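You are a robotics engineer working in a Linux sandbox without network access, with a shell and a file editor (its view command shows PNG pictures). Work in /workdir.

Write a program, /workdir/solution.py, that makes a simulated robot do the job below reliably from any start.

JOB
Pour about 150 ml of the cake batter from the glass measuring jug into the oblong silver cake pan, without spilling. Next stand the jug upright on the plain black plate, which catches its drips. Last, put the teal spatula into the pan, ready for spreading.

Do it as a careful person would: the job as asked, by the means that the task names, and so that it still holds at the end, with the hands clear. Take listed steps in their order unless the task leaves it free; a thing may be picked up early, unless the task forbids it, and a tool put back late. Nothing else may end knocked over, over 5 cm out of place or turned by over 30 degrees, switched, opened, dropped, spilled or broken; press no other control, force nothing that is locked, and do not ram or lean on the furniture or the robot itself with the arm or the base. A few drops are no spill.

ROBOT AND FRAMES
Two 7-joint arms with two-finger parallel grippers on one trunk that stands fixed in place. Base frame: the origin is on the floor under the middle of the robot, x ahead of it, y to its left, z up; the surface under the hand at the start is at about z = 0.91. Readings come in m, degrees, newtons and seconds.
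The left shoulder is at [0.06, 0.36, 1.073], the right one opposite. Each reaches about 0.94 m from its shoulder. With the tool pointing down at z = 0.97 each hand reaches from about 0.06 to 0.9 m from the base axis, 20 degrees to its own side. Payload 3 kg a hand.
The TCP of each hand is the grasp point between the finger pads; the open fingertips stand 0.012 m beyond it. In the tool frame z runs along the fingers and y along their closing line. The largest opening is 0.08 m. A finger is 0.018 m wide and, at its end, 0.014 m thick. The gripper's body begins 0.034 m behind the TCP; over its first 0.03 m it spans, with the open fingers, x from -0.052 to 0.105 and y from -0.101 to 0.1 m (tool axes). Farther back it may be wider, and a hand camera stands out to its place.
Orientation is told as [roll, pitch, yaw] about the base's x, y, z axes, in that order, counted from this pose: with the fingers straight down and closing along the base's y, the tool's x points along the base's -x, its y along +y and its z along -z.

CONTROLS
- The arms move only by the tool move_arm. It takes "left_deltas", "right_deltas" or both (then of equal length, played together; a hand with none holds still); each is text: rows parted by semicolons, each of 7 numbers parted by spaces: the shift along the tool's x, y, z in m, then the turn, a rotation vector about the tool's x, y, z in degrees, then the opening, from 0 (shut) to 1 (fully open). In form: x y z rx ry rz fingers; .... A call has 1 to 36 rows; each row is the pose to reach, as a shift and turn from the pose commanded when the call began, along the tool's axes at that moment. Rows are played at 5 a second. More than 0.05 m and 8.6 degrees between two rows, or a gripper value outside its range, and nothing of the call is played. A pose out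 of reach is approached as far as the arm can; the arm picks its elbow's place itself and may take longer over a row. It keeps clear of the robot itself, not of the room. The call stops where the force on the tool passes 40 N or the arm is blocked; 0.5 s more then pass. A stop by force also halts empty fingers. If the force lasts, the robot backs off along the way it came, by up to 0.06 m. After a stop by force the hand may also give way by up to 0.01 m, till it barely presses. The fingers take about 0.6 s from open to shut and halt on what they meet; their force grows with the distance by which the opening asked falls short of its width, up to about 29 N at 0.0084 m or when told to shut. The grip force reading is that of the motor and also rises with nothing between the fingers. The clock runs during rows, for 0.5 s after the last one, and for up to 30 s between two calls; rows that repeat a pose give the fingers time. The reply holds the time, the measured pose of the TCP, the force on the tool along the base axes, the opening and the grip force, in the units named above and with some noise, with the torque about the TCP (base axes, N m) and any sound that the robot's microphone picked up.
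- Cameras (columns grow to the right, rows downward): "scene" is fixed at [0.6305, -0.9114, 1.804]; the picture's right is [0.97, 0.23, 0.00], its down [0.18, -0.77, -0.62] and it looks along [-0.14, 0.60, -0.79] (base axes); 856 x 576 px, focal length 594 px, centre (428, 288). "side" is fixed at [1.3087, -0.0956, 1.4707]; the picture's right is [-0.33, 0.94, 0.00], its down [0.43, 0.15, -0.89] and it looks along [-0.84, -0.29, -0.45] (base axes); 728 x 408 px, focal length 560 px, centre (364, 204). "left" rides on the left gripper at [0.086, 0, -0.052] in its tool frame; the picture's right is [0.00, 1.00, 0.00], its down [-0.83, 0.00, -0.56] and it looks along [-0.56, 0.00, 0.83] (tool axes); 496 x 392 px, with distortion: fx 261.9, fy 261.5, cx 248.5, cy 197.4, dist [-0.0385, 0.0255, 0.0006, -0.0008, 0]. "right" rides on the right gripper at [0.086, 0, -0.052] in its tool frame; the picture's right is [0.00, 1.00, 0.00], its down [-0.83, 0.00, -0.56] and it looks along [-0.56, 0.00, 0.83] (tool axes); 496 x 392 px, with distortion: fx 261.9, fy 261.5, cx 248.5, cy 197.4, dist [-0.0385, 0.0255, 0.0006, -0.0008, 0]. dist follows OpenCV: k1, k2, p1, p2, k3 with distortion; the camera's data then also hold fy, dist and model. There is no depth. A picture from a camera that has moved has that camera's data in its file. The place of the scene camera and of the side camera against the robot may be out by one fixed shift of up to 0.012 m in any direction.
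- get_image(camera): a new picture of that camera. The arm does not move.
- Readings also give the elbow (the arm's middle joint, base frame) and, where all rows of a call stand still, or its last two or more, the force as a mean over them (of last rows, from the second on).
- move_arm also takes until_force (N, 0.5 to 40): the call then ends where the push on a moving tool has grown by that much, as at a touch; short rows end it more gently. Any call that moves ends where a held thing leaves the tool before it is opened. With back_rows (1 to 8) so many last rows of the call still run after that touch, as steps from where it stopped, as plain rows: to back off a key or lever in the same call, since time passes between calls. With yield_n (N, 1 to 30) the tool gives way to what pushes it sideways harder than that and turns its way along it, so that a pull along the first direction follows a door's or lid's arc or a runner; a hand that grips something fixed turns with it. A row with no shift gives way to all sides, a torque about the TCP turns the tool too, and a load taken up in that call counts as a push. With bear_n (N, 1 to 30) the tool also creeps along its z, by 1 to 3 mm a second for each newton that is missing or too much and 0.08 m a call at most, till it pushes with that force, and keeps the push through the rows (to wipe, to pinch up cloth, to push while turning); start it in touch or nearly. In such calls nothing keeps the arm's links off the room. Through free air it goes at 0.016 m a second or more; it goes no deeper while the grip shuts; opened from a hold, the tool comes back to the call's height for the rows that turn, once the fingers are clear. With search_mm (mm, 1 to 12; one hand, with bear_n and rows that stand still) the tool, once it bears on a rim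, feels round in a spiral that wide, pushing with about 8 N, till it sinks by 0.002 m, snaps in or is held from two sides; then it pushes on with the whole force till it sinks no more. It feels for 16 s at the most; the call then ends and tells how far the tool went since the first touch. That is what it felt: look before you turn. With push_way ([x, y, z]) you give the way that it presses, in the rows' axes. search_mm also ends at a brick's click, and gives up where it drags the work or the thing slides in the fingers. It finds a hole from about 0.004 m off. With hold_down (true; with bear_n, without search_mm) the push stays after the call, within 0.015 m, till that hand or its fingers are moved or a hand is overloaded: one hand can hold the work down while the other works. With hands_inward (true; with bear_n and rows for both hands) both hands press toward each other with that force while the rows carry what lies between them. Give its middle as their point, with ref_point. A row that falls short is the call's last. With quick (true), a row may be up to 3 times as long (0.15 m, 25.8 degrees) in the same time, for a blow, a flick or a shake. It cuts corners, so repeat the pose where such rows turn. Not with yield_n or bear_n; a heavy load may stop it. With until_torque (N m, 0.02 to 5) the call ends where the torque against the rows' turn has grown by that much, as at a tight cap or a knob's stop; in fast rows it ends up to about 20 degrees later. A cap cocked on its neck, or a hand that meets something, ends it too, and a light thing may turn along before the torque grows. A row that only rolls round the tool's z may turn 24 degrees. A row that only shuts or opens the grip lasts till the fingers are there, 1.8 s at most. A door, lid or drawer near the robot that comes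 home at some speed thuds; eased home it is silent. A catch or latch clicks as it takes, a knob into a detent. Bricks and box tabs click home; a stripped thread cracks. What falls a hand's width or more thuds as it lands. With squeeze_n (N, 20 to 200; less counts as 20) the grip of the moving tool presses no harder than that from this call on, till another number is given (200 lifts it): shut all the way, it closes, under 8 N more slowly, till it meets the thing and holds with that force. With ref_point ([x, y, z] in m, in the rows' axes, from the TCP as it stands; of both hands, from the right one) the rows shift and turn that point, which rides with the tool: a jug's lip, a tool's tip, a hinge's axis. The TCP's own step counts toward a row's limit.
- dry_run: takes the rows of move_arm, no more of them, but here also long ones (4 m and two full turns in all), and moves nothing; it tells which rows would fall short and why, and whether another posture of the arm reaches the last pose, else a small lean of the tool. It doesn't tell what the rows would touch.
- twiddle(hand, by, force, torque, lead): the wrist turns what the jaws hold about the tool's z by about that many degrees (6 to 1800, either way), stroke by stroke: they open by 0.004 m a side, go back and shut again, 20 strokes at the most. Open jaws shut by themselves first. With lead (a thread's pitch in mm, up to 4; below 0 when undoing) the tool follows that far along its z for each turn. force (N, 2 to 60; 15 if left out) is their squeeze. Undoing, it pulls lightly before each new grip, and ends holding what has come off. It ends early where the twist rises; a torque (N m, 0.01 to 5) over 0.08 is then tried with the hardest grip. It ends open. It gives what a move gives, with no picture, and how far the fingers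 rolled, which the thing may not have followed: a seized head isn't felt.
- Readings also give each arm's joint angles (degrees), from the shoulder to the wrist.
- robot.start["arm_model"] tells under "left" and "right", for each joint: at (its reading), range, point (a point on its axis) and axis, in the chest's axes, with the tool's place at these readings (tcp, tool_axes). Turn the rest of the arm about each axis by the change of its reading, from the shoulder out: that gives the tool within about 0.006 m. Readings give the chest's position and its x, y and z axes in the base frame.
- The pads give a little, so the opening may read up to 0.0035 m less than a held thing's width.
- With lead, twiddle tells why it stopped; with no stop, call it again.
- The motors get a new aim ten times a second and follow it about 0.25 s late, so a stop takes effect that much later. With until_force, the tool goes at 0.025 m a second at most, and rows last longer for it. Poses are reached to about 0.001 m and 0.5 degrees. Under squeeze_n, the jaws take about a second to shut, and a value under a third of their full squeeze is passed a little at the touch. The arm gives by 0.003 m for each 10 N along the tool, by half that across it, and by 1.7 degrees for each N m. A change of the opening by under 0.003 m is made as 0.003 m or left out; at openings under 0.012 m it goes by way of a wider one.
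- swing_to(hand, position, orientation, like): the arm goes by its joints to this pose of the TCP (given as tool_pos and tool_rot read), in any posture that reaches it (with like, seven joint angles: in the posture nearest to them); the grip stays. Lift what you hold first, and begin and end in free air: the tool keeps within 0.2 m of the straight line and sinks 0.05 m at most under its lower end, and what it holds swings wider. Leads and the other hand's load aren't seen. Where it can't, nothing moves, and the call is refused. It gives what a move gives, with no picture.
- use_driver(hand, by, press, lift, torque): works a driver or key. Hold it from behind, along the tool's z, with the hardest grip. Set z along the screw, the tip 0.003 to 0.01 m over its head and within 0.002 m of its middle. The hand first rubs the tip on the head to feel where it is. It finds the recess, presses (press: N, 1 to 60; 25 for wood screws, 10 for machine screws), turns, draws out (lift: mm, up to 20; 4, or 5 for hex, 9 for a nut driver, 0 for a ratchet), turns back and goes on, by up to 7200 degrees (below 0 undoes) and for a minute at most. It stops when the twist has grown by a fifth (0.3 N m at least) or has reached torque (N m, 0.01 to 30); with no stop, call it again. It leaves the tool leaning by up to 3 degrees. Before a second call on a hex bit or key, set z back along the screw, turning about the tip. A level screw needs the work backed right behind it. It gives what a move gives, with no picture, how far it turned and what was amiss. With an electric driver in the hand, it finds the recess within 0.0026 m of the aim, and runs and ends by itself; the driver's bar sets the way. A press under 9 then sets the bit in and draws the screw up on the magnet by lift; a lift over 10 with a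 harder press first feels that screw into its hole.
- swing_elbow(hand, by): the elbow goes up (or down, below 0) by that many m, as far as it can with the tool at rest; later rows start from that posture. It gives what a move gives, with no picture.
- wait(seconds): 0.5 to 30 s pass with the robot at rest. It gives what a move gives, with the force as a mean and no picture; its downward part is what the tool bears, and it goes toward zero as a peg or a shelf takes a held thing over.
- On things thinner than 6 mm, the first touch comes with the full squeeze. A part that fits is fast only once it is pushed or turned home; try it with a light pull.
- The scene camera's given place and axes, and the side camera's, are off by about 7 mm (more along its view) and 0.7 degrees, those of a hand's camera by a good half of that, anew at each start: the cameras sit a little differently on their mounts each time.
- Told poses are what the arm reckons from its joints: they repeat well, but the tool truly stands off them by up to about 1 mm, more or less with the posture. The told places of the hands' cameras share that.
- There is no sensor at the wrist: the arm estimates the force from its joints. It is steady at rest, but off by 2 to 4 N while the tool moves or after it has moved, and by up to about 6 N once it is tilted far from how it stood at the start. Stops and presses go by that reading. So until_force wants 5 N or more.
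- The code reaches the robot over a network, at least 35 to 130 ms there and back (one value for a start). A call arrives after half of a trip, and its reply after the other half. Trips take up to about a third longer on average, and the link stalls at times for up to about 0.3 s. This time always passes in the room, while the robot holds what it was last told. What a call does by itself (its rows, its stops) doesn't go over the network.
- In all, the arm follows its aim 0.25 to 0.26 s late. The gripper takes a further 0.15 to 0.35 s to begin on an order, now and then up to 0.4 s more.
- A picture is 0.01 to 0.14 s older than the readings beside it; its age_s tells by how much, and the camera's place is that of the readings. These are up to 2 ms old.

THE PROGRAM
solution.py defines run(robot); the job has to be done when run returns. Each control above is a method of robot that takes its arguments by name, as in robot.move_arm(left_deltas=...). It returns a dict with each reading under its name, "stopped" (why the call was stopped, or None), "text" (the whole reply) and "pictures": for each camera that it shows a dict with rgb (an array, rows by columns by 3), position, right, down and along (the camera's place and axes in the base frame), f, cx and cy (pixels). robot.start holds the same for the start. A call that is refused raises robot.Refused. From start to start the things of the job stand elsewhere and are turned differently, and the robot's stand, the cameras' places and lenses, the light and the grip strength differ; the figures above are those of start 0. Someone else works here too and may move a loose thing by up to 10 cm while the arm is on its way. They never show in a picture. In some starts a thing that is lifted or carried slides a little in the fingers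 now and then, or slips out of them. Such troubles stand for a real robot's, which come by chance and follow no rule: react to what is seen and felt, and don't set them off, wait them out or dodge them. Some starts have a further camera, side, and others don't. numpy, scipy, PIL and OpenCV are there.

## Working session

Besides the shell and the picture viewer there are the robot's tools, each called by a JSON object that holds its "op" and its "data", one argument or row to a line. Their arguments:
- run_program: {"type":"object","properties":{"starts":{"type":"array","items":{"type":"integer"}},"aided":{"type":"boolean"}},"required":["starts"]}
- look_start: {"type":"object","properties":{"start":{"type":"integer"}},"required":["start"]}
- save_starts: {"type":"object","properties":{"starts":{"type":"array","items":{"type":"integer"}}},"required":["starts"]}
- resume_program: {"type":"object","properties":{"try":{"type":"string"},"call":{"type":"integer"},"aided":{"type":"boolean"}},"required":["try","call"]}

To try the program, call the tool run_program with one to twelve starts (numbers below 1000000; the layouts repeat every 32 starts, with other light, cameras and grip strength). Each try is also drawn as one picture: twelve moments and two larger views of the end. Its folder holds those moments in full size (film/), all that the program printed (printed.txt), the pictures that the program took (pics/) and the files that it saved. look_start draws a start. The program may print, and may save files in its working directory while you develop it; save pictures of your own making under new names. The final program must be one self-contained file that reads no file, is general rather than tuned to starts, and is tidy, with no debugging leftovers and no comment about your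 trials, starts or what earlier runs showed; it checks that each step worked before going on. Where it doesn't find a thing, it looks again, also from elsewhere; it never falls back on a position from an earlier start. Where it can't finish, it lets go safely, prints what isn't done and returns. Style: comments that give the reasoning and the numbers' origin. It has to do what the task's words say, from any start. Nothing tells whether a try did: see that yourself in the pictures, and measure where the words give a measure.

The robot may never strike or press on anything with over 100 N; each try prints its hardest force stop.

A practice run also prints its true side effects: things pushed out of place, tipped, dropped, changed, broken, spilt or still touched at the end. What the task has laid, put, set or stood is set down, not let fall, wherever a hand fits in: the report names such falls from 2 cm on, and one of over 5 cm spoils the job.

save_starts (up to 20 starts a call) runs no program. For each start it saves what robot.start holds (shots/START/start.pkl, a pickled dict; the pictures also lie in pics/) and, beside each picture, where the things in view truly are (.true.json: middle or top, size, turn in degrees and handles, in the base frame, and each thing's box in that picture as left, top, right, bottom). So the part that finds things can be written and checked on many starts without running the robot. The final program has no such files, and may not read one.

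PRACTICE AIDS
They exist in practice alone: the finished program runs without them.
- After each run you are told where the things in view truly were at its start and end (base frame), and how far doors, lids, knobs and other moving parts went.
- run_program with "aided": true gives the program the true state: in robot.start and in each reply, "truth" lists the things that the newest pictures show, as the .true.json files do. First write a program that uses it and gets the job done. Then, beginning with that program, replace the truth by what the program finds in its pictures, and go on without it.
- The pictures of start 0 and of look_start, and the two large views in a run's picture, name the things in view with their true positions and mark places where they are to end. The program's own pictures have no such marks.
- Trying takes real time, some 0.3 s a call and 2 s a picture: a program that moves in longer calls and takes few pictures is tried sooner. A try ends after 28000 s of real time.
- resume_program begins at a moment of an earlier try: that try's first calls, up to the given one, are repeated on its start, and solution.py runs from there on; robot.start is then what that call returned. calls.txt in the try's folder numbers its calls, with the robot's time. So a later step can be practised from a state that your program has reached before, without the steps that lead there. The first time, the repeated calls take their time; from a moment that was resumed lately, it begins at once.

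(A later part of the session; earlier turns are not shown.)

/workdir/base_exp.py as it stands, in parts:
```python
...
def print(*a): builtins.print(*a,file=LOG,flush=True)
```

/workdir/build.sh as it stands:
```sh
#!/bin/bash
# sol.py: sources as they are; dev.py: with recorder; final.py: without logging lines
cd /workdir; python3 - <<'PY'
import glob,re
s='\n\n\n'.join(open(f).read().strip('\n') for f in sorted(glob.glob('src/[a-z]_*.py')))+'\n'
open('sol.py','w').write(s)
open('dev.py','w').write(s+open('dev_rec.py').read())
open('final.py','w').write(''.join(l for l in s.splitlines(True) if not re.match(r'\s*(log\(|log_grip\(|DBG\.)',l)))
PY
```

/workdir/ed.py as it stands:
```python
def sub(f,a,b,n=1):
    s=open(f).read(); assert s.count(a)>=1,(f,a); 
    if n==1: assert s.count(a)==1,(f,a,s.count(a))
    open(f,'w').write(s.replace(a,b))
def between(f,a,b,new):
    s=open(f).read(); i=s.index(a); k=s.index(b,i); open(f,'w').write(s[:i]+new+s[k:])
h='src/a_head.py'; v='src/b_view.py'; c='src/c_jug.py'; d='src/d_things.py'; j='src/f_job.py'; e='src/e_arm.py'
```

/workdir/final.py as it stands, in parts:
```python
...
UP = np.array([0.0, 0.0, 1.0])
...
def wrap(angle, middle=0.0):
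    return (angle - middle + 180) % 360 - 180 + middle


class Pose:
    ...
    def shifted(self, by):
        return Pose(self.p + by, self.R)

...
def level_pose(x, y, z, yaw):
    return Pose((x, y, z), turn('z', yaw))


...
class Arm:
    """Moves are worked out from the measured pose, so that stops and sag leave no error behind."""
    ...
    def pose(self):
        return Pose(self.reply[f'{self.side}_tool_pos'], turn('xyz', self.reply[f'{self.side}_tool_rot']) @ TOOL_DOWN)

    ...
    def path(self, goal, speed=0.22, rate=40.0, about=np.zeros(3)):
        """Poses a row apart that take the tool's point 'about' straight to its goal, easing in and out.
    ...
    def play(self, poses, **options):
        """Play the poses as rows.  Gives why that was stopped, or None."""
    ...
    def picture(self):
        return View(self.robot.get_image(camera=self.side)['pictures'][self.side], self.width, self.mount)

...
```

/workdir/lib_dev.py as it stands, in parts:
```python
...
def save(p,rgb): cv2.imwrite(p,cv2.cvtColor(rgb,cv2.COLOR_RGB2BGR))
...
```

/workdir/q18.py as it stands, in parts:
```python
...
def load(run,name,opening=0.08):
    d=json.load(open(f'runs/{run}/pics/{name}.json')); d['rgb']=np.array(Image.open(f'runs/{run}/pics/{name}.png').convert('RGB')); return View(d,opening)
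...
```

```bash
cd /workdir && cp src_old31/d_things.py src/d_things.py && cat > fix2.py <<'EOF'
from ed import *
between(d,"    # The rim fits along two thirds of what shows or more,","        return level_pose(*pan.p, wrap(2 * pan.yaw) / 2)",'''    # The rim fits along 70 % of what shows or more, and other lines along under half, except close by the pan.
    # A first find needs more of it in sight: with a whole side out of the picture, the fit errs by up to 2 cm.
    if (fits > 0.65 and seen > 0.45) if last else (fits > 0.55 and seen > 0.7):
''')
EOF
python3 fix2.py && ./build.sh && awk 'length>120' final.py; python3 -m pyflakes final.py 2>/dev/null; grep -n "log(\|DBG\|truth" final.py; cat src/c_jug.py; cp final.py solution.py; cp final.py final_032.py
```

```text
97:        self.light = np.log(blur(self.rgb[..., 0], 0.7) + 15)
469:        green = np.log(blur(view.rgb[..., 1], 0.6) + 15)
# ---------------------------------------------------------------- the jug

# The jug's frame: origin under the middle of its foot, x toward the spout, z up.  Its wall is a cone.
JUG_FLARE = 0.125                       # growth of the radius with height
JUG_OUTER, JUG_INNER = 0.0472, 0.0435   # the wall's radii, carried down to z = 0
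JUG_FLOOR = 0.005
JUG_LIP = np.array([0.071, 0.0, 0.108])
PRINT_SHOWS = 0.35                      # the print explains over half of the red detail, a wrong pose a fifth

# Clear glass hardly shows, so the jug is tracked by its two red scales.  For each: its bearing from
# the spout, the heights of its long and short bars, and its lettering as boxes (from and to in degrees
# beside the spine, middle height and half height in mm).
JUG_SCALES = (
    (-49.4, (24.6, 41.6, 56.1, 70.2), (16.5, 33.8, 49.2, 63.1),
     [(-14.6, 15.0, 88.6, 6.5), (-24.0, -18.4, 70.2, 5.3), (-41.4, -38.4, 56.1, 5.3), (-33.4, -18.4, 56.1, 5.3),
      (-21.4, -18.0, 41.6, 5.3), (-34.2, -18.8, 24.6, 5.3)]
     + [(a, b, z, 4.0) for z in (56.1, 70.2) for a, b in ((20.4, 27.8), (30.8, 39.4))]
     + [(a, b, z, 4.0) for z in (24.6, 41.6) for a, b in ((21.4, 26.2), (29.2, 38.0))]),
    (108.2, (20.0, 35.2, 48.8, 61.0, 72.8), (12.0, 27.8, 42.2, 55.0, 67.0),
     [(-7.8, 8.4, 87.0, 6.2), (-34.5, -17.8, 20.0, 5.6)]
     + [(-38.2, -17.4, z, 5.6) for z in (35.2, 48.8, 61.0, 72.8)]
     + [(a, b, z, 4.0) for z in (48.8, 61.0, 72.8) for a, b in ((20.0, 27.8), (30.0, 38.8))]
     + [(a, b, z, 4.0) for z in (20.0, 35.2) for a, b in ((20.6, 25.4), (28.0, 37.0))]))


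def jug_ink():
    """The red print as points 0.5 mm apart: their places, outward normals and inked areas."""
    bearing, z = np.meshgrid(np.arange(-180, 180, 0.5), np.arange(5, 100, 0.5))
    ink = np.zeros_like(z)
    for spine, long_bars, short_bars, letters in JUG_SCALES:
        strokes = ([(-15.3, 15.3, h, 1.8) for h in long_bars] + [(-9.3, 9.3, h, 1.1) for h in short_bars]
                   + [(-1.1, 1.1, 45.0, 33.0)])
        for boxes, cover in ((letters, 0.75), (strokes, 1.0)):
            for a, b, h, half in boxes:
                inside = (bearing >= spine + a) & (bearing <= spine + b)
                ink = np.maximum(ink, cover * inside * np.clip((half - abs(z - h)) / 0.5 + 0.5, 0, 1))
    bearing, z, ink = np.radians(bearing[ink > 0]), z[ink > 0] / 1000, ink[ink > 0]
    radius = JUG_OUTER + JUG_FLARE * z
    normals = np.c_[np.cos(bearing), np.sin(bearing), np.full_like(z, -JUG_FLARE)]
    return np.c_[normals[:, :2] * radius[:, None], z], normals, ink * radius * np.radians(0.5) * 0.0005


INK_POINTS, INK_NORMALS, INK_AREAS = jug_ink()


def volume(depth):
    """What the jug holds when the batter stands at this height."""
    top, floor = JUG_INNER + JUG_FLARE * depth, JUG_INNER + JUG_FLARE * JUG_FLOOR
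    return 1e6 * np.pi * (top ** 3 - floor ** 3) / (3 * JUG_FLARE)


def batter_depth(ml):
    """The inverse of volume."""
    depths = np.linspace(JUG_FLOOR, JUG_LIP[2], 50)
    return float(np.interp(ml, volume(depths), depths))


def redness(view):
    return (view.rgb[..., 0] - view.rgb[..., 1]) / (view.grey + 20)


def ink_in_view(view, jug, depth, every=1):
    """Pixels and projected areas of the ink that the batter doesn't hide; which of it is on the near wall."""
    points = jug(INK_POINTS[::every])
    sight = view.pose.p - points
    facing = np.sum(sight * (INK_NORMALS[::every] @ jug.R.T), axis=1)
    shown = (facing > 0) | (points[:, 2] > jug((0, 0, depth))[2])
    distance = np.maximum(-sight @ view.pose.R[:, 2], 0.02)
    area = INK_AREAS[::every] * every * shown * np.abs(facing) * view.focal[0] ** 2 / distance ** 3
    return view.project(points), area, facing > 0


class PrintMatch:
    """Compares a view with the print as it would look, both cut to detail of the strokes' size."""

    def __init__(self, view, jug, depth, sigma):
        self.view, self.depth, self.sigma = view, depth, sigma
        pixels = ink_in_view(view, jug, depth, 7)[0]
        size = np.array(view.grey.shape[::-1])
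        self.corner = np.clip(pixels.min(axis=0) - 25, 0, size - 8).astype(int)
        far = np.clip(pixels.max(axis=0) + 25, self.corner + 8, size).astype(int)
        window = np.s_[self.corner[1]:far[1], self.corner[0]:far[0]]
        self.clear = view.clear[window]
        self.seen = self.detail(blur(redness(view)[window], sigma))
        self.used = (blur(sum(self.draw(jug)), 2 + sigma) > 0.03) & (self.clear > 0)

    def detail(self, image):
        wide = 3 + 2 * self.sigma
        return image - blur(image * self.clear, wide) / (blur(self.clear, wide) + 1e-6)

    def draw(self, jug):
        """The share of each pixel that ink covers, on the near and on the far wall."""
        pixels, area, near = ink_in_view(self.view, jug, self.depth)
        height, width = self.clear.shape
        pixels = pixels - self.corner
        inside = np.all((pixels >= 0) & (pixels < (width - 1, height - 1)), axis=1)
        cell, part = pixels[inside].astype(int), pixels[inside] % 1
        index = (near[inside] * height + cell[:, 1]) * width + cell[:, 0]
        total = sum(np.bincount(index + dx + dy * width,
                                area[inside] * abs(1 - dx - part[:, 0]) * abs(1 - dy - part[:, 1]), 2 * height * width)
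                    for dx in (0, 1) for dy in (0, 1))
        return total.reshape(2, height, width).astype(np.float32)

    def compare(self, jug):
        """The misfit at each pixel, and the share of the view's detail that the print explains."""
        seen = self.seen[self.used]
        if len(seen) < 100:
            return np.zeros(len(seen)), 0.0
        # The camera smears colour by about a pixel.  Far ink is paler, so each wall gets its own gain.
        drawn = np.array([self.detail(blur(wall, np.hypot(self.sigma, 1.0)))[self.used] for wall in self.draw(jug)])
        gains = np.maximum(np.linalg.solve(drawn @ drawn.T + 1e-2 * np.eye(2), drawn @ seen), 0)
        misfit = (seen - gains @ drawn) / seen.std()
        return misfit, 1 - np.mean(misfit ** 2)


def fit_print(views, place, depth, spread, sigmas=(2.5, 0.7)):
    """Lay the print onto the views.  place(step, view) is the jug's pose for a step from the first guess,
    spread how large that step's parts may be expected to be.  Gives the step and the match (0 to 1)."""
    spread = np.array(spread)
    step, match = np.zeros(len(spread)), 0.0
    for sigma in sigmas:
        matches = [PrintMatch(view, place(step * spread, view), depth, sigma) for view in views]

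        def misfit(x):
            # Neighbouring pixels err alike, so about 100 of them count as one measurement.
            return np.concatenate([0.1 * m.compare(place(x * spread, m.view))[0] for m in matches] + [x])

        def slopes(x):
            here = misfit(x)
            return np.array([(misfit(x + 0.02 * e) - here) / 0.02 for e in np.eye(len(x))]).T

        step = least_squares(misfit, step, slopes, loss='soft_l1', f_scale=0.3, max_nfev=10, xtol=1e-3, ftol=1e-4).x
        match = np.mean([m.compare(place(step * spread, m.view))[1] for m in matches])
    return step * spread, match


def batter_body(jug, depth):
    """Points round the part of the upright jug that can't be seen through."""
    return jug(np.concatenate([circle(JUG_OUTER + JUG_FLARE * z + 0.003).outline(24)[0] + z * UP for z in (0, depth)]))


def read_depth(views, jug):
    """The batter's height in the standing jug: where its surface meets the far wall with a step in brightness.
    The near side doesn't count, as the surface meets the batter's own flank there."""
    depths, bearing = np.arange(0.007, 0.08, 0.0002), np.radians(np.arange(0, 360, 3.0))[:, None]
    out = np.stack([np.cos(bearing), np.sin(bearing), 0 * bearing], axis=-1)
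    edge = jug.p + (JUG_INNER + JUG_FLARE * depths)[:, None] * out + depths[:, None] * UP
    steps, counted = 0.0, 20.0      # the head start keeps a few stray points from winning
    for view in views:
        sight = edge - view.pose.p
        beside = 1.3 * out * np.linalg.norm(sight, axis=-1, keepdims=True) / view.focal[0]      # 1.3 pixels
        counts = view.sees(edge - beside) & view.sees(edge + beside) & (np.sum(sight * out, axis=-1) > 0)
        # Green tells pale batter from the red print as well as from a dark ground.
        green = np.log(blur(view.rgb[..., 1], 0.6) + 15)
        step = view.sample(green, edge - beside) - view.sample(green, edge + beside)
        steps, counted = steps + (np.tanh(step / 0.25) * counts).sum(axis=0), counted + counts.sum(axis=0)
    return depths[blur((steps / counted)[None], 1.5).argmax()]


def refit_jug(views, jug, depth, sigmas=(2.5, 0.7)):
    """The standing jug's pose by its print, from a guess that is good to a few mm, and the match."""
    def place(step, view=None):
        return level_pose(*(jug.p + step[:3]), jug.yaw + step[3])

    step, match = fit_print(views, place, depth, (0.003, 0.003, 0.002, 3), sigmas)
    DBG.append(step)
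    return place(step * (1, 1, 0, 1)), match


def find_jug(views, place, depth):
    """The jug's pose, its batter's height and the print's match, from rough ideas of the first two."""
    jugs = [level_pose(*place, yaw) for yaw in range(0, 360, 4)]
    score = np.zeros(len(jugs))
    for view in views:
        red = blur(redness(view), 2.0) - blur(redness(view), 8.0)
        for k, jug in enumerate(jugs):
            pixels, area, _ = ink_in_view(view, jug, depth, 11)
            score[k] += area @ cv2.remap(red, pixels[None].astype(np.float32), None, cv2.INTER_LINEAR)[0]
    # The two scales look alike and lie 158 degrees apart, so the runner-up from elsewhere is tried as well.
    first = jugs[score.argmax()]
    second = jugs[np.argmax([s if angle_between(jug, first) > 40 else -np.inf for s, jug in zip(score, jugs)])]
    fits = [refit_jug(views, jug, depth, (2.5,)) for jug in (first, second)]
    DBG.append([m for _, m in fits])
    jug = max(fits, key=lambda fit: fit[1])[0]
    depth = read_depth(views, jug)
    jug, match = refit_jug(views, jug, depth, (0.7,))
    return jug, read_depth(views, jug), match


def jug_grip(bearing, slide=0.0, twist=0.0):
    """The tool's pose on the jug: it pinches the wall so many degrees beside the handle, leaning as the
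    wall does.  At 0.078 m the hand just clears the rim; the wall may have slid down and twisted since."""
    on_wall = Pose((-0.055, 0, 0.078), turn('y', -7) @ turn('z', 90) @ TOOL_DOWN)
    return Pose(R=turn('z', bearing)) @ on_wall @ Pose((0, 0, -slide), turn('y', twist))


def follow_grip(view, seat, depth, farthest):
    """How the held jug sits in the fingers (jug_grip's arguments), and the print's match.  It was last
    seen at seat, and may have slid down as far as the farthest."""
    def fit(guess):
        step, match = fit_print([view], lambda step, _: place(guess + step), depth, (4, 0.003, 2), (2.5,))
        return guess + step, match

    def place(seat):
        return view.tool @ jug_grip(*seat).inverse()

    # The scale matches itself 17 mm farther on almost as well, so the two best slides are both fitted.
    coarse = PrintMatch(view, place((seat[0], 0.008, seat[2])), depth, 3.0)
    guesses = [np.array([seat[0] + roll, slide, seat[2]])
               for slide in np.arange(-0.006, farthest, 0.0015) for roll in (-2, 2)]
    guesses.sort(key=lambda guess: -coarse.compare(place(guess))[1])
    others = [guess for guess in guesses if abs(guess[1] - guesses[0][1]) > 0.01]
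    return max(map(fit, guesses[:1] + others[:1]), key=lambda pair: pair[1])


class Pinch:
    """Follows how the jug sits in the fingers.  The view before it is lifted tells the camera's error."""

    def __init__(self, view, bearing, depth):
        seat = np.array([bearing, 0.0, 0.0])
        self.seen, self.match = follow_grip(view, seat, depth, 0.007)
        self.error = self.seen - seat

    def follow(self, view, depth):
        seen, match = follow_grip(view, self.seen, depth, 0.042)
        DBG.append(match)
        if match > 0.6 * self.match:
            self.seen = seen
        return self.seen - self.error
```

{"op": "run_program", "data": {
  "starts": [26,27,28,29,30,31]
}}

```text
start 26: the program ran to its end; ended at 163 s after 157 calls; force stops 0; side effects: none; picture: runs/032_start26/film.png
truly, at the start (base frame, m): glass measuring jug middle [0.572, -0.498, 0.965], turned 138.0 degrees; oblong cake pan middle [0.665, -0.182, 0.953], turned 93.0 degrees; side plate middle [0.812, -0.51, 0.92], turned 174.0 degrees; teal spatula middle [0.417, -0.444, 0.915], turned 89.0 degrees; beater eject button middle [0.424, -0.695, 1.064], slid to -0.0 (shut 0.0, open 0.004); hand mixer speed slider middle [0.455, -0.692, 1.065], slid to 0.0 (shut 0.0, open 0.012); hand mixer middle [0.42, -0.704, 0.985], turned 95.0 degrees
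truly, at the end (base frame, m): glass measuring jug middle [0.801, -0.495, 0.971], turned -44.0 degrees; oblong cake pan middle [0.665, -0.182, 0.953], turned 93.0 degrees; side plate middle [0.812, -0.51, 0.92], turned 174.0 degrees; teal spatula middle [0.669, -0.19, 0.933], turned 160.0 degrees
truly, parts that move: beater eject button slides from 0 (shut) to 4 (open) mm: -0 at the start, -0 to -0 on the way, -0 at the end; hand mixer speed slider slides from 0 (shut) to 12 (open) mm: 0 at the start, 0 to 0 on the way, 0 at the end; far left burner knob turns from 0 (shut) to 200 (open) degrees: 0 at the start, 0 to 0 on the way, 0 at the end; top peninsula drawer slides from 0 (shut) to 475 (open) mm: 0 at the start, 0 to 0 on the way, 0 at the end; second peninsula drawer slides from 0 (shut) to 475 (open) mm: 0 at the start, 0 to 0 on the way, 0 at the end; oven temperature dial turns from 0 (shut) to 260 (open) degrees: 0 at the start, 0 to 0 on the way, 0 at the end; far right burner knob turns from 0 (shut) to 200 (open) degrees: 0 at the start, 0 to 0 on the way, 0 at the end; near right burner knob turns from 0 (shut) to 200 (open) degrees: 0 at the start, 0 to 0 on the way, 0 at the end
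Poured 149 ml.
All done.

start 27: the program ran to its end; ended at 235 s after 220 calls; force stops 0; side effects: none; picture: runs/032_start27/film.png
truly, at the start (base frame, m): glass measuring jug middle [0.504, -0.446, 0.965], turned 72.0 degrees; oblong cake pan middle [0.615, -0.132, 0.953], turned 93.0 degrees; side plate middle [0.853, -0.425, 0.92], turned -100.0 degrees; teal spatula middle [0.364, -0.214, 0.915], turned -90.0 degrees; hand mixer speed slider middle [0.405, -0.642, 1.065], slid to 0.0 (shut 0.0, open 0.012); beater eject button middle [0.374, -0.645, 1.064], slid to -0.0 (shut 0.0, open 0.004); hand mixer middle [0.37, -0.654, 0.985], turned 95.0 degrees; measuring spoon middle [0.466, -0.728, 0.929], turned -65.0 degrees; ornate teaspoon middle [0.455, -0.791, 0.931], turned -25.0 degrees; large measuring cup middle [0.574, -0.753, 0.942], turned 61.0 degrees; leaf-patterned plate middle [0.536, -0.772, 0.922], turned 100.0 degrees; steel beater middle [0.455, -0.778, 0.942], turned 11.0 degrees; clear bowl cover middle [0.69, -0.841, 1.142], turned 90.0 degrees
truly, at the end (base frame, m): glass measuring jug middle [0.838, -0.432, 0.971], turned 29.0 degrees; oblong cake pan middle [0.615, -0.132, 0.953], turned 93.0 degrees; side plate middle [0.853, -0.425, 0.92], turned -100.0 degrees; teal spatula middle [0.364, -0.214, 0.915], turned -90.0 degrees; far left burner knob middle [0.485, 0.369, 0.926], turned to 0.0 degrees (shut 0.0, open 200.0); far right burner knob middle [0.583, 0.369, 0.926], turned to 0.0 degrees (shut 0.0, open 200.0); hand mixer speed slider middle [0.405, -0.642, 1.065], slid to 0.0 (shut 0.0, open 0.012)
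truly, parts that move: hand mixer speed slider slides from 0 (shut) to 12 (open) mm: 0 at the start, 0 to 0 on the way, 0 at the end; beater eject button slides from 0 (shut) to 4 (open) mm: -0 at the start, -0 to -0 on the way, -0 at the end; far left burner knob turns from 0 (shut) to 200 (open) degrees: 0 at the start, 0 to 0 on the way, 0 at the end; far right burner knob turns from 0 (shut) to 200 (open) degrees: 0 at the start, 0 to 0 on the way, 0 at the end; stand mixer whisk turns from 0 (shut) to 360 (open) degrees: 0 at the start, 0 to 0 on the way, 0 at the end; top peninsula drawer slides from 0 (shut) to 475 (open) mm: 0 at the start, 0 to 0 on the way, 0 at the end; oven temperature dial turns from 0 (shut) to 260 (open) degrees: 0 at the start, 0 to 0 on the way, 0 at the end
Poured 149 ml.
Trouble: there is no room for the hand beside the pan.
Trouble: there is no room for the hand beside the pan.
Trouble: there is no room for the hand beside the pan.
Trouble: there is no room for the hand beside the pan.
Trouble: there is no room for the hand beside the pan.
Trouble: there is no room for the hand beside the pan.
Not done: putting the spatula into the pan.

start 28: the program ran to its end; ended at 168 s after 150 calls; force stops 0; side effects: none; picture: runs/032_start28/film.png
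truly, at the start (base frame, m): glass measuring jug middle [0.553, -0.423, 0.965], turned 15.0 degrees; oblong cake pan middle [0.615, -0.132, 0.953], turned 93.0 degrees; side plate middle [0.823, -0.493, 0.92], turned 173.0 degrees; teal spatula middle [0.367, -0.394, 0.915], turned 89.0 degrees; hand mixer speed slider middle [0.405, -0.642, 1.065], slid to 0.0 (shut 0.0, open 0.012); beater eject button middle [0.374, -0.645, 1.064], slid to -0.0 (shut 0.0, open 0.004); hand mixer middle [0.37, -0.654, 0.985], turned 95.0 degrees; measuring spoon middle [0.466, -0.728, 0.929], turned -65.0 degrees; ornate teaspoon middle [0.455, -0.791, 0.931], turned -25.0 degrees; steel beater middle [0.455, -0.778, 0.942], turned 11.0 degrees; large measuring cup middle [0.574, -0.753, 0.942], turned 61.0 degrees; leaf-patterned plate middle [0.536, -0.772, 0.922], turned 100.0 degrees; hand mixer cord middle [0.423, -0.833, 0.929]; small measuring cup middle [0.288, -0.796, 0.931], turned 68.0 degrees; stand mixer whisk middle [0.69, -0.847, 1.314], turned to 0.0 degrees (shut 0.0, open 360.0); steel beater middle [0.49, -0.791, 0.946], turned 94.0 degrees
truly, at the end (base frame, m): glass measuring jug middle [0.811, -0.499, 0.971], turned 24.0 degrees; oblong cake pan middle [0.615, -0.132, 0.953], turned 93.0 degrees; side plate middle [0.823, -0.493, 0.92], turned 173.0 degrees; teal spatula middle [0.614, -0.136, 0.933], turned 166.0 degrees; far left burner knob middle [0.485, 0.369, 0.926], turned to 0.0 degrees (shut 0.0, open 200.0); far right burner knob middle [0.583, 0.369, 0.926], turned to 0.0 degrees (shut 0.0, open 200.0)
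truly, parts that move: hand mixer speed slider slides from 0 (shut) to 12 (open) mm: 0 at the start, 0 to 0 on the way, 0 at the end; beater eject button slides from 0 (shut) to 4 (open) mm: -0 at the start, -0 to -0 on the way, -0 at the end; stand mixer whisk turns from 0 (shut) to 360 (open) degrees: 0 at the start, 0 to 0 on the way, 0 at the end; far left burner knob turns from 0 (shut) to 200 (open) degrees: 0 at the start, 0 to 0 on the way, 0 at the end; far right burner knob turns from 0 (shut) to 200 (open) degrees: 0 at the start, 0 to 0 on the way, 0 at the end; top peninsula drawer slides from 0 (shut) to 475 (open) mm: 0 at the start, 0 to 0 on the way, 0 at the end; second peninsula drawer slides from 0 (shut) to 475 (open) mm: 0 at the start, 0 to 0 on the way, 0 at the end
Poured 148 ml.
All done.

start 29: the program ran to its end; ended at 212 s after 244 calls; force stops 0; side effects: measuring jug tipped; spilled 5 ml or g; measuring jug was dropped, not set down; something was spilt; picture: runs/032_start29/film.png
truly, at the start (base frame, m): glass measuring jug middle [0.61, -0.418, 0.965], turned 90.0 degrees; oblong cake pan middle [0.665, -0.082, 0.953], turned 93.0 degrees; side plate middle [0.853, -0.409, 0.92], turned -125.0 degrees; teal spatula middle [0.417, -0.344, 0.915], turned 89.0 degrees; hand mixer speed slider middle [0.455, -0.592, 1.065], slid to 0.0 (shut 0.0, open 0.012); beater eject button middle [0.424, -0.595, 1.064], slid to -0.0 (shut 0.0, open 0.004); hand mixer middle [0.42, -0.604, 0.985], turned 95.0 degrees; milk pan middle [0.739, 0.215, 0.973], turned -135.0 degrees; measuring spoon middle [0.516, -0.678, 0.929], turned -65.0 degrees
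truly, at the end (base frame, m): glass measuring jug middle [0.708, -0.437, 0.964], turned 101.0 degrees; oblong cake pan middle [0.665, -0.082, 0.953], turned 93.0 degrees; side plate middle [0.854, -0.409, 0.92], turned -125.0 degrees; teal spatula middle [0.417, -0.344, 0.915], turned 89.0 degrees; hand mixer speed slider middle [0.455, -0.592, 1.065], slid to 0.0 (shut 0.0, open 0.012); beater eject button middle [0.424, -0.595, 1.064], slid to -0.0 (shut 0.0, open 0.004); hand mixer middle [0.42, -0.604, 0.985], turned 95.0 degrees; far left burner knob middle [0.535, 0.419, 0.926], turned to 0.0 degrees (shut 0.0, open 200.0)
truly, parts that move: hand mixer speed slider slides from 0 (shut) to 12 (open) mm: 0 at the start, 0 to 0 on the way, 0 at the end; beater eject button slides from 0 (shut) to 4 (open) mm: -0 at the start, -0 to -0 on the way, -0 at the end; far left burner knob turns from 0 (shut) to 200 (open) degrees: 0 at the start, 0 to 0 on the way, 0 at the end; stand mixer whisk turns from 0 (shut) to 360 (open) degrees: 0 at the start, 0 to 0 on the way, 0 at the end
Trouble: the jug has slipped out of the fingers.
Trouble: the jug is not where it seemed to be.
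Trouble: the jug is not where it seemed to be.
Trouble: the jug is not where it seemed to be.
Trouble: the jug is not where it seemed to be.
Trouble: the jug is not where it seemed to be.
Not done: pouring the batter; standing the jug on the plate; putting the spatula into the pan.

start 30: the program ran to its end; ended at 169 s after 159 calls; force stops 0; side effects: none; picture: runs/032_start30/film.png
truly, at the start (base frame, m): glass measuring jug middle [0.593, -0.481, 0.965], turned 71.0 degrees; oblong cake pan middle [0.665, -0.182, 0.953], turned 93.0 degrees; side plate middle [0.816, -0.491, 0.92], turned -174.0 degrees; teal spatula middle [0.417, -0.444, 0.915], turned 89.0 degrees; beater eject button middle [0.424, -0.695, 1.064], slid to -0.0 (shut 0.0, open 0.004); hand mixer speed slider middle [0.455, -0.692, 1.065], slid to 0.0 (shut 0.0, open 0.012); hand mixer middle [0.42, -0.704, 0.985], turned 95.0 degrees
truly, at the end (base frame, m): glass measuring jug middle [0.798, -0.497, 0.971], turned 24.0 degrees; oblong cake pan middle [0.665, -0.182, 0.953], turned 93.0 degrees; side plate middle [0.816, -0.491, 0.92], turned -174.0 degrees; teal spatula middle [0.67, -0.191, 0.933], turned 160.0 degrees; far left burner knob middle [0.535, 0.319, 0.926], turned to 0.0 degrees (shut 0.0, open 200.0)
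truly, parts that move: beater eject button slides from 0 (shut) to 4 (open) mm: -0 at the start, -0 to -0 on the way, -0 at the end; hand mixer speed slider slides from 0 (shut) to 12 (open) mm: 0 at the start, 0 to 0 on the way, 0 at the end; far left burner knob turns from 0 (shut) to 200 (open) degrees: 0 at the start, 0 to 0 on the way, 0 at the end; top peninsula drawer slides from 0 (shut) to 475 (open) mm: 0 at the start, 0 to 0 on the way, 0 at the end; second peninsula drawer slides from 0 (shut) to 475 (open) mm: 0 at the start, 0 to 0 on the way, 0 at the end; oven temperature dial turns from 0 (shut) to 260 (open) degrees: 0 at the start, 0 to 0 on the way, 0 at the end; stand mixer whisk turns from 0 (shut) to 360 (open) degrees: 0 at the start, 0 to 0 on the way, 0 at the end
Poured 152 ml.
All done.

start 31: the program ran to its end; ended at 184 s after 174 calls; force stops 0; side effects: none; picture: runs/032_start31/film.png
truly, at the start (base frame, m): glass measuring jug middle [0.654, -0.416, 0.965], turned -165.0 degrees; oblong cake pan middle [0.715, -0.082, 0.953], turned 93.0 degrees; side plate middle [0.947, -0.35, 0.92], turned -85.0 degrees; teal spatula middle [0.467, -0.344, 0.915], turned 89.0 degrees; hand mixer speed slider middle [0.505, -0.592, 1.065], slid to 0.0 (shut 0.0, open 0.012); beater eject button middle [0.474, -0.595, 1.064], slid to -0.0 (shut 0.0, open 0.004); hand mixer middle [0.47, -0.604, 0.985], turned 95.0 degrees; measuring spoon middle [0.566, -0.678, 0.929], turned -65.0 degrees
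truly, at the end (base frame, m): glass measuring jug middle [0.921, -0.342, 0.971], turned -33.0 degrees; oblong cake pan middle [0.716, -0.082, 0.953], turned 94.0 degrees; side plate middle [0.947, -0.35, 0.92], turned -85.0 degrees; teal spatula middle [0.731, -0.094, 0.933], turned 157.0 degrees
truly, parts that move: hand mixer speed slider slides from 0 (shut) to 12 (open) mm: 0 at the start, 0 to 0 on the way, 0 at the end; beater eject button slides from 0 (shut) to 4 (open) mm: -0 at the start, -0 to -0 on the way, -0 at the end; stand mixer whisk turns from 0 (shut) to 360 (open) degrees: 0 at the start, 0 to 0 on the way, 0 at the end; far right burner knob turns from 0 (shut) to 200 (open) degrees: 0 at the start, 0 to 0 on the way, 0 at the end; far left burner knob turns from 0 (shut) to 200 (open) degrees: 0 at the start, 0 to 0 on the way, 0 at the end; near right burner knob turns from 0 (shut) to 200 (open) degrees: 0 at the start, 0 to 0 on the way, 0 at the end; top peninsula drawer slides from 0 (shut) to 475 (open) mm: 0 at the start, 0 to 0 on the way, 0 at the end; second peninsula drawer slides from 0 (shut) to 475 (open) mm: 0 at the start, 0 to 0 on the way, 0 at the end
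Poured 153 ml.
All done.
```

View /workdir/runs/032_start29/film.png

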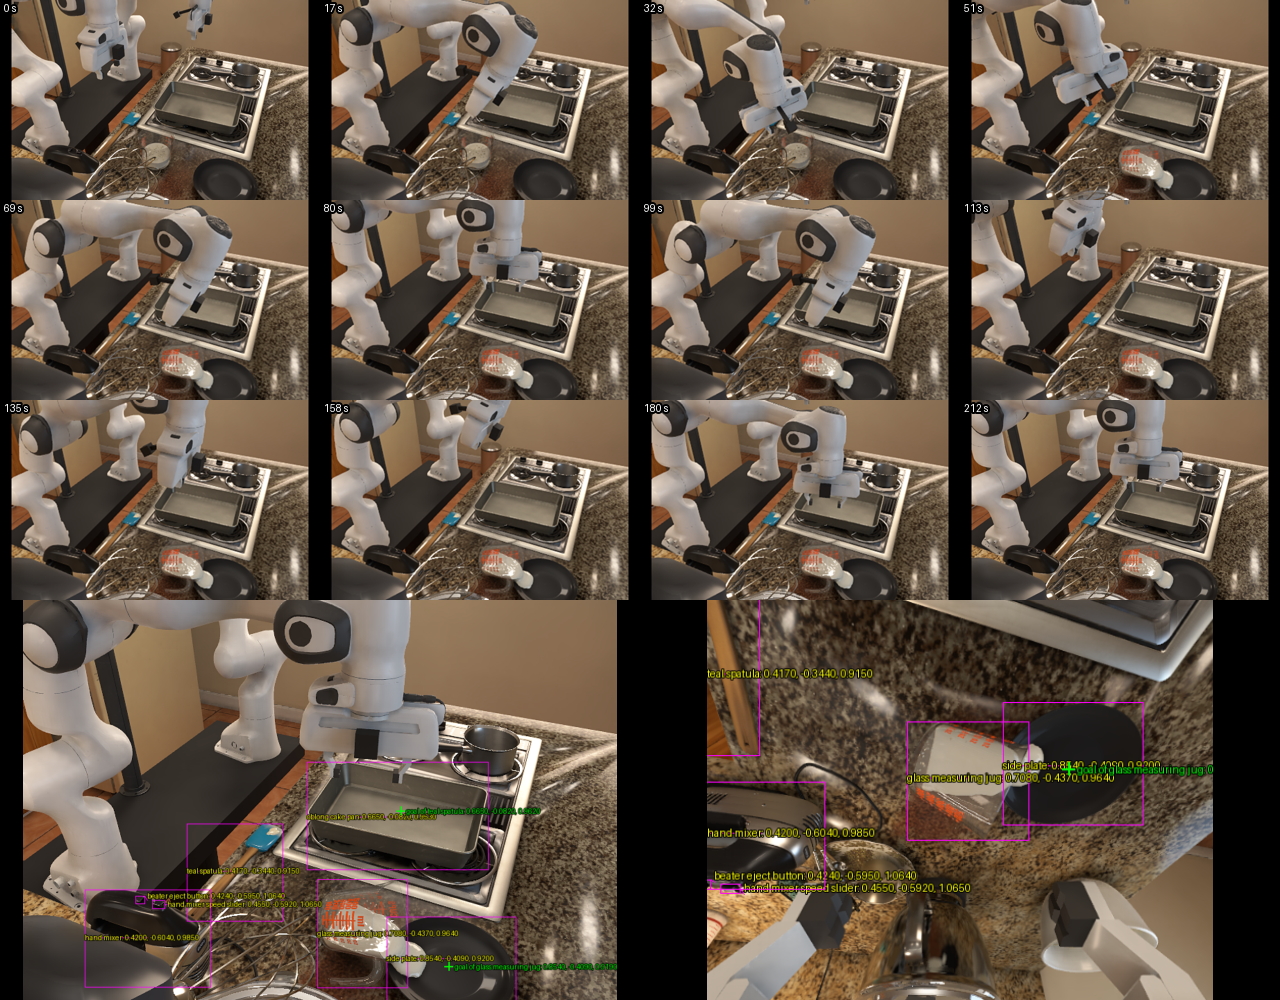

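View /workdir/runs/032_start27/film.png

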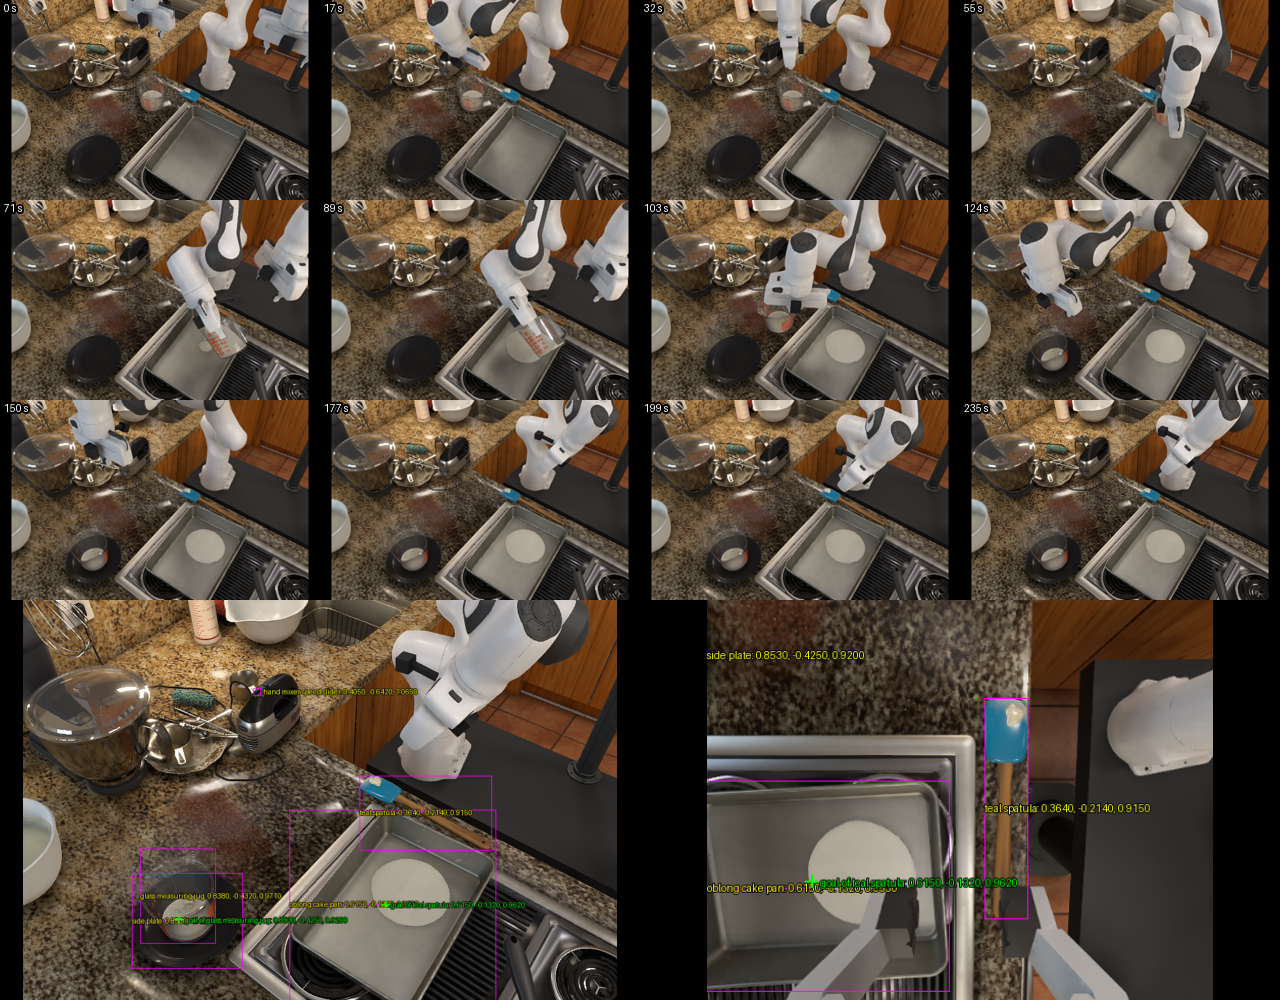

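```bash
cd /workdir; cut -c1-220 runs/032_start29/calls.txt | head -70; ls runs/032_start29/pics | head -60
```

```text
1 2.7 s move_arm
2 2.8 s dry_run
3 4.7 s move_arm
4 4.7 s get_image
5 5.8 s dry_run
6 6.8 s move_arm
7 6.8 s get_image
8 7.0 s dry_run
9 7.1 s dry_run
10 7.1 s dry_run
11 7.2 s dry_run
12 8.9 s move_arm
13 9.0 s get_image
14 9.1 s dry_run
15 10.9 s move_arm
16 10.9 s get_image
17 11.2 s dry_run
18 13.9 s move_arm
19 14.0 s get_image
20 14.1 s dry_run
21 16.8 s move_arm
22 16.9 s get_image
23 16.9 s dry_run
24 19.4 s move_arm
25 19.5 s get_image
26 19.6 s dry_run
27 22.3 s move_arm
28 22.4 s get_image
29 31.7 s move_arm
30 32.5 s move_arm
31 32.5 s get_image
32 36.6 s move_arm
33 38.8 s move_arm
34 38.8 s get_image
35 40.7 s move_arm
36 40.7 s get_image
37 43.7 s move_arm
38 45.2 s move_arm
39 47.3 s move_arm
40 48.9 s move_arm
41 50.0 s move_arm
42 50.8 s move_arm
43 50.8 s dry_run
44 50.9 s dry_run
45 50.9 s dry_run
46 51.0 s dry_run
47 55.9 s move_arm
48 56.0 s get_image
49 57.0 s dry_run
50 57.0 s dry_run
51 59.4 s move_arm
52 59.4 s get_image
53 60.4 s dry_run
54 60.4 s dry_run
55 60.5 s dry_run
56 60.5 s dry_run
57 62.9 s move_arm
58 62.9 s get_image
59 63.1 s dry_run
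60 63.1 s dry_run
61 63.2 s dry_run
62 63.2 s dry_run
63 64.2 s move_arm
64 64.2 s get_image
65 64.4 s dry_run
66 66.6 s move_arm
67 66.6 s get_image
68 66.7 s dry_run
69 66.7 s dry_run
70 69.3 s move_arm
000_left.json
000_left.png
000_right.json
000_right.png
000_scene.json
000_scene.png
000_side.json
000_side.png
004_right.json
004_right.png
008_right.json
008_right.png
014_right.json
014_right.png
018_right.json
018_right.png
021_right.json
021_right.png
025_right.json
025_right.png
028_right.json
028_right.png
032_right.json
032_right.png
036_right.json
036_right.png
040_right.json
040_right.png
042_right.json
042_right.png
057_right.json
057_right.png
061_right.json
061_right.png
068_right.json
068_right.png
074_right.json
074_right.png
077_right.json
077_right.png
082_right.json
082_right.png
085_right.json
085_right.png
089_right.json
089_right.png
097_right.json
097_right.png
101_right.json
101_right.png
105_right.json
105_right.png
109_right.json
109_right.png
114_right.json
114_right.png
117_right.json
117_right.png
122_right.json
122_right.png
```

```bash
cd /workdir && ls runs/032_start29 runs/032_start29/film; python3 - <<'EOF'
from PIL import Image
import numpy as np, json
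ims=[np.array(Image.open(f'runs/032_start29/pics/{n}_right.png').convert('RGB').resize((620,490),Image.LANCZOS)) for n in ('036','040','042','057')]
Image.fromarray(np.vstack([np.hstack(ims[:2]),np.hstack(ims[2:])])).save('pics/v.png')
for n in ('036','040','042'): print(json.load(open(f'runs/032_start29/pics/{n}_right.json')))
EOF
cut -c1-200 runs/031_start25/calls.txt | sed -n 28,50p; cat runs/031_start25/printed.txt
```

```text
runs/032_start29:
calls.txt
film
film.png
pics
printed.txt
solution.py

runs/032_start29/film:
00_0s.png
01_17s.png
02_32s.png
03_51s.png
04_69s.png
05_80s.png
06_99s.png
07_113s.png
08_135s.png
09_158s.png
10_180s.png
11_212s.png
{'position': [0.6425, -0.5079, 1.1106], 'right': [-0.5654, -0.8153, -0.1245], 'down': [-0.7197, 0.4139, 0.5574], 'along': [-0.403, 0.4048, -0.8209], 'f': 261.9, 'cx': 248.5, 'cy': 197.4, 'fy': 261.5, 'dist': [-0.0385, 0.0255, 0.0006, -0.0008, 0], 'model': 'radial', 'age_s': 0.022}
{'position': [0.6481, -0.4995, 1.0394], 'right': [-0.5612, -0.8177, -0.1285], 'down': [-0.723, 0.4088, 0.5569], 'along': [-0.4028, 0.4053, -0.8206], 'f': 261.9, 'cx': 248.5, 'cy': 197.4, 'fy': 261.5, 'dist': [-0.0385, 0.0255, 0.0006, -0.0008, 0], 'model': 'radial', 'age_s': 0.035}
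{'position': [0.6485, -0.5003, 1.0552], 'right': [-0.5661, -0.8167, -0.112], 'down': [-0.7152, 0.419, 0.5594], 'along': [-0.4098, 0.3968, -0.8213], 'f': 261.9, 'cx': 248.5, 'cy': 197.4, 'fy': 261.5, 'dist': [-0.0385, 0.0255, 0.0006, -0.0008, 0], 'model': 'radial', 'age_s': 0.03}
28 34.5 s get_image
29 36.4 s move_arm
30 36.5 s get_image
31 39.4 s move_arm
32 40.2 s move_arm
33 42.4 s move_arm
34 44.0 s move_arm
35 45.3 s move_arm
36 46.1 s move_arm
37 46.2 s dry_run
38 46.3 s dry_run
39 46.4 s dry_run
40 46.5 s dry_run
41 49.3 s move_arm
42 49.4 s get_image
43 50.5 s dry_run
44 50.6 s dry_run
45 53.0 s move_arm
46 53.1 s get_image
47 54.2 s dry_run
48 54.3 s dry_run
49 54.4 s dry_run
50 54.4 s dry_run
Trouble: the jug has slipped out of the fingers.
Poured 149 ml.
All done.
```

View /workdir/pics/v.png

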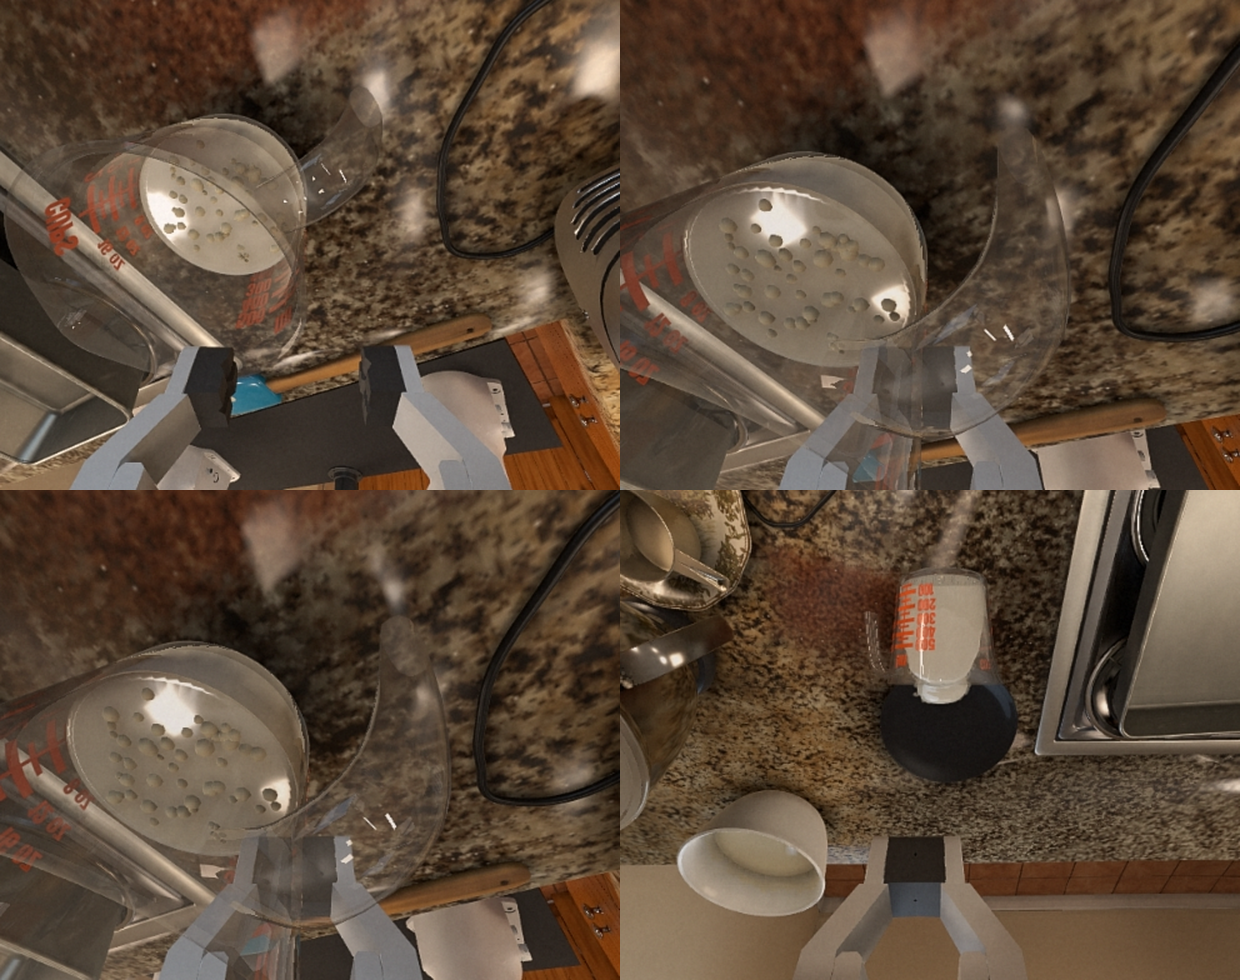

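```bash
cd /workdir && cat dev_drop.py | head -40; echo ------; cat dev_rec.py; echo -----; grep -l "slipped" runs/*/printed.txt; grep -h "TROUBLE" runs/*/log.txt | awk '{$1="";$2="";print}' | sort | uniq -c | sort -rn | head -20
cat > tmp_tail.py <<'EOF'


def run(robot):
    arm = Arm(robot, 'right'); arm.opening = 0.0
    print({k: v for k, v in robot.start.items() if k.startswith('right')})
    arm.play(arm.path(arm.pose.shifted((0.101) * UP), speed=0.08))
    print(arm.reply['text'])
    arm.picture()
    print(robot.wait(seconds=0.5)['text'])
    robot.get_image(camera='scene')
EOF
cat final.py tmp_tail.py > solution.py
```

```text
def _run(robot):
    job = Job(robot)
    job.left.move(LEFT_REST)
    job.pan = job.search('pan', find_pan); job.plate = job.search('plate', find_plate)
    job.measure_jug()
    job.spatula_is_in_pan(0)
    home = None
    for part in (0.5, 0.62, 0.74, 0.86):
        try:
            job.take_spatula()
            home = home or job.held
            job.carry(level_pose(*job.held.p[:2], SPATULA_CARRY_Z, job.held.yaw))
            job.carry(level_pose(*home.p[:2], SPATULA_CARRY_Z, home.yaw))
            goal = job.in_pan(); goal = level_pose(*goal.p[:2], SPATULA_CARRY_Z, goal.yaw)
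            path = job.right.path(goal @ job.grip, 0.16, 40, job.grip.inverse().p)
            job.right.play(path[:int(part * len(path))])
            job.right.set_fingers(0.03); job.load = None
            job.recover()
        except Trouble as t:
            log('HARNESS', t); job.recover(); continue
        job.right.picture()
        log('==== DROPPED', part, TRUTH.get('teal spatula'), 'pan', job.pan.p)
        log('==== RESULT', job.attempt(job.lay_spatula), TRUTH.get('teal spatula'))
------


# ---- dev only
import pickle, inspect, traceback
LOG = open('log.txt', 'w'); DBG = []
def log(*a): print(*a, file=LOG, flush=True)
REC = []; TRUTH = {}
def _picture(self):
    r = self.robot.get_image(camera=self.side)
    now = {t['name']: t for t in r.get('truth', None) or []}
    TRUTH.update(now)
    tag = '/'.join([f.function for f in inspect.stack(0)[1:5] if f.function not in ('look', 'run', '<listcomp>', '_run', '<module>', 'attempt')][::-1])
    REC.append(dict(tag=tag, side=self.side, pic=r['pictures'][self.side], width=self.width, truth=dict(TRUTH), fresh=list(now), time=self.reply['time'], mount=self.mount, tool=(self.pose.p, self.pose.R)))
    return View(r['pictures'][self.side], self.width, self.mount)
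Arm.picture = _picture
_play = Arm.play
def _logged(self, poses, **o):
    s = _play(self, poses, **o)
    if (s and 'as much as was asked' not in s) or 'out of reach' in self.reply['text'] or 'clear of' in self.reply['text']: log('  STOP', self.side, self.reply['time'], s, o, self.pose.p, self.width, self.reply[self.side + '_wrist_force'], [l for l in self.reply['text'].split('\n') if 'reach' in l or 'clear' in l])
    return s
Arm.play = _logged
_run = run
def run(robot):
    TRUTH.update({t['name']: t for t in robot.start.get('truth', None) or []})
    try: _run(robot)
    except Exception: log(traceback.format_exc()); print('CRASH')
    finally: pickle.dump(REC, open('rec.pkl', 'wb'))
NAMES = dict(jug='glass measuring jug', pan='oblong cake pan', plate='side plate', spatula='teal spatula')
def off(name, pose):
    if pose is None: return 'None'
    t = TRUTH.get(NAMES[name])
    if t is None: return '[%.4f %.4f %.4f yaw %.1f]' % (*pose.p, pose.yaw)
    T = level_pose(*t['centre'], t['yaw'] - 90 * (name == 'pan')) @ Pose((0.0168 * (name == 'jug'), 0, 0))
    return '[%.1f %.1f yaw %.1f%s]' % (*(1000 * (pose.p - T.p))[:2], 0 if name == 'plate' else wrap(pose.yaw - T.yaw), ' z %.0f tilt %.0f/%s' % (1000 * (pose.p - T.p)[2], pose.tilt, t['tilt']) if name == 'spatula' else '')
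def in_hand(job):
    t = TRUTH.get(NAMES.get(job.load))
    if t is None: return ''
    return 'true-in-hand %s tilt %s w %.4f' % ((1000 * (job.held.inverse()(t['centre']) - ((-0.0168, 0, 0.055) if job.load == 'jug' else 0))).round(0), t['tilt'], job.right.width)
def log_grip(job, seat):
    REC[-1]['grip'] = seat; REC[-1]['depth'] = job.depth
    log('  hold t %.1f match %.2f slide %.1f bearing %.1f twist %.1f' % (job.right.reply['time'], DBG[-1], 1000 * seat[1], seat[0], seat[2]), in_hand(job))
-----
runs/023_start49/printed.txt
runs/031_start25/printed.txt
runs/032_start29/printed.txt
      4   the plate is nowhere to be seen
      2   the jug has slid too far in the fingers
      1   the spatula was moved
      1   the spatula has slipped out of the fingers
      1   the fingers did not close on the spatula
      1   spatula is not between the fingers
      1   something is under the spatula
      1   something is under the jug
```

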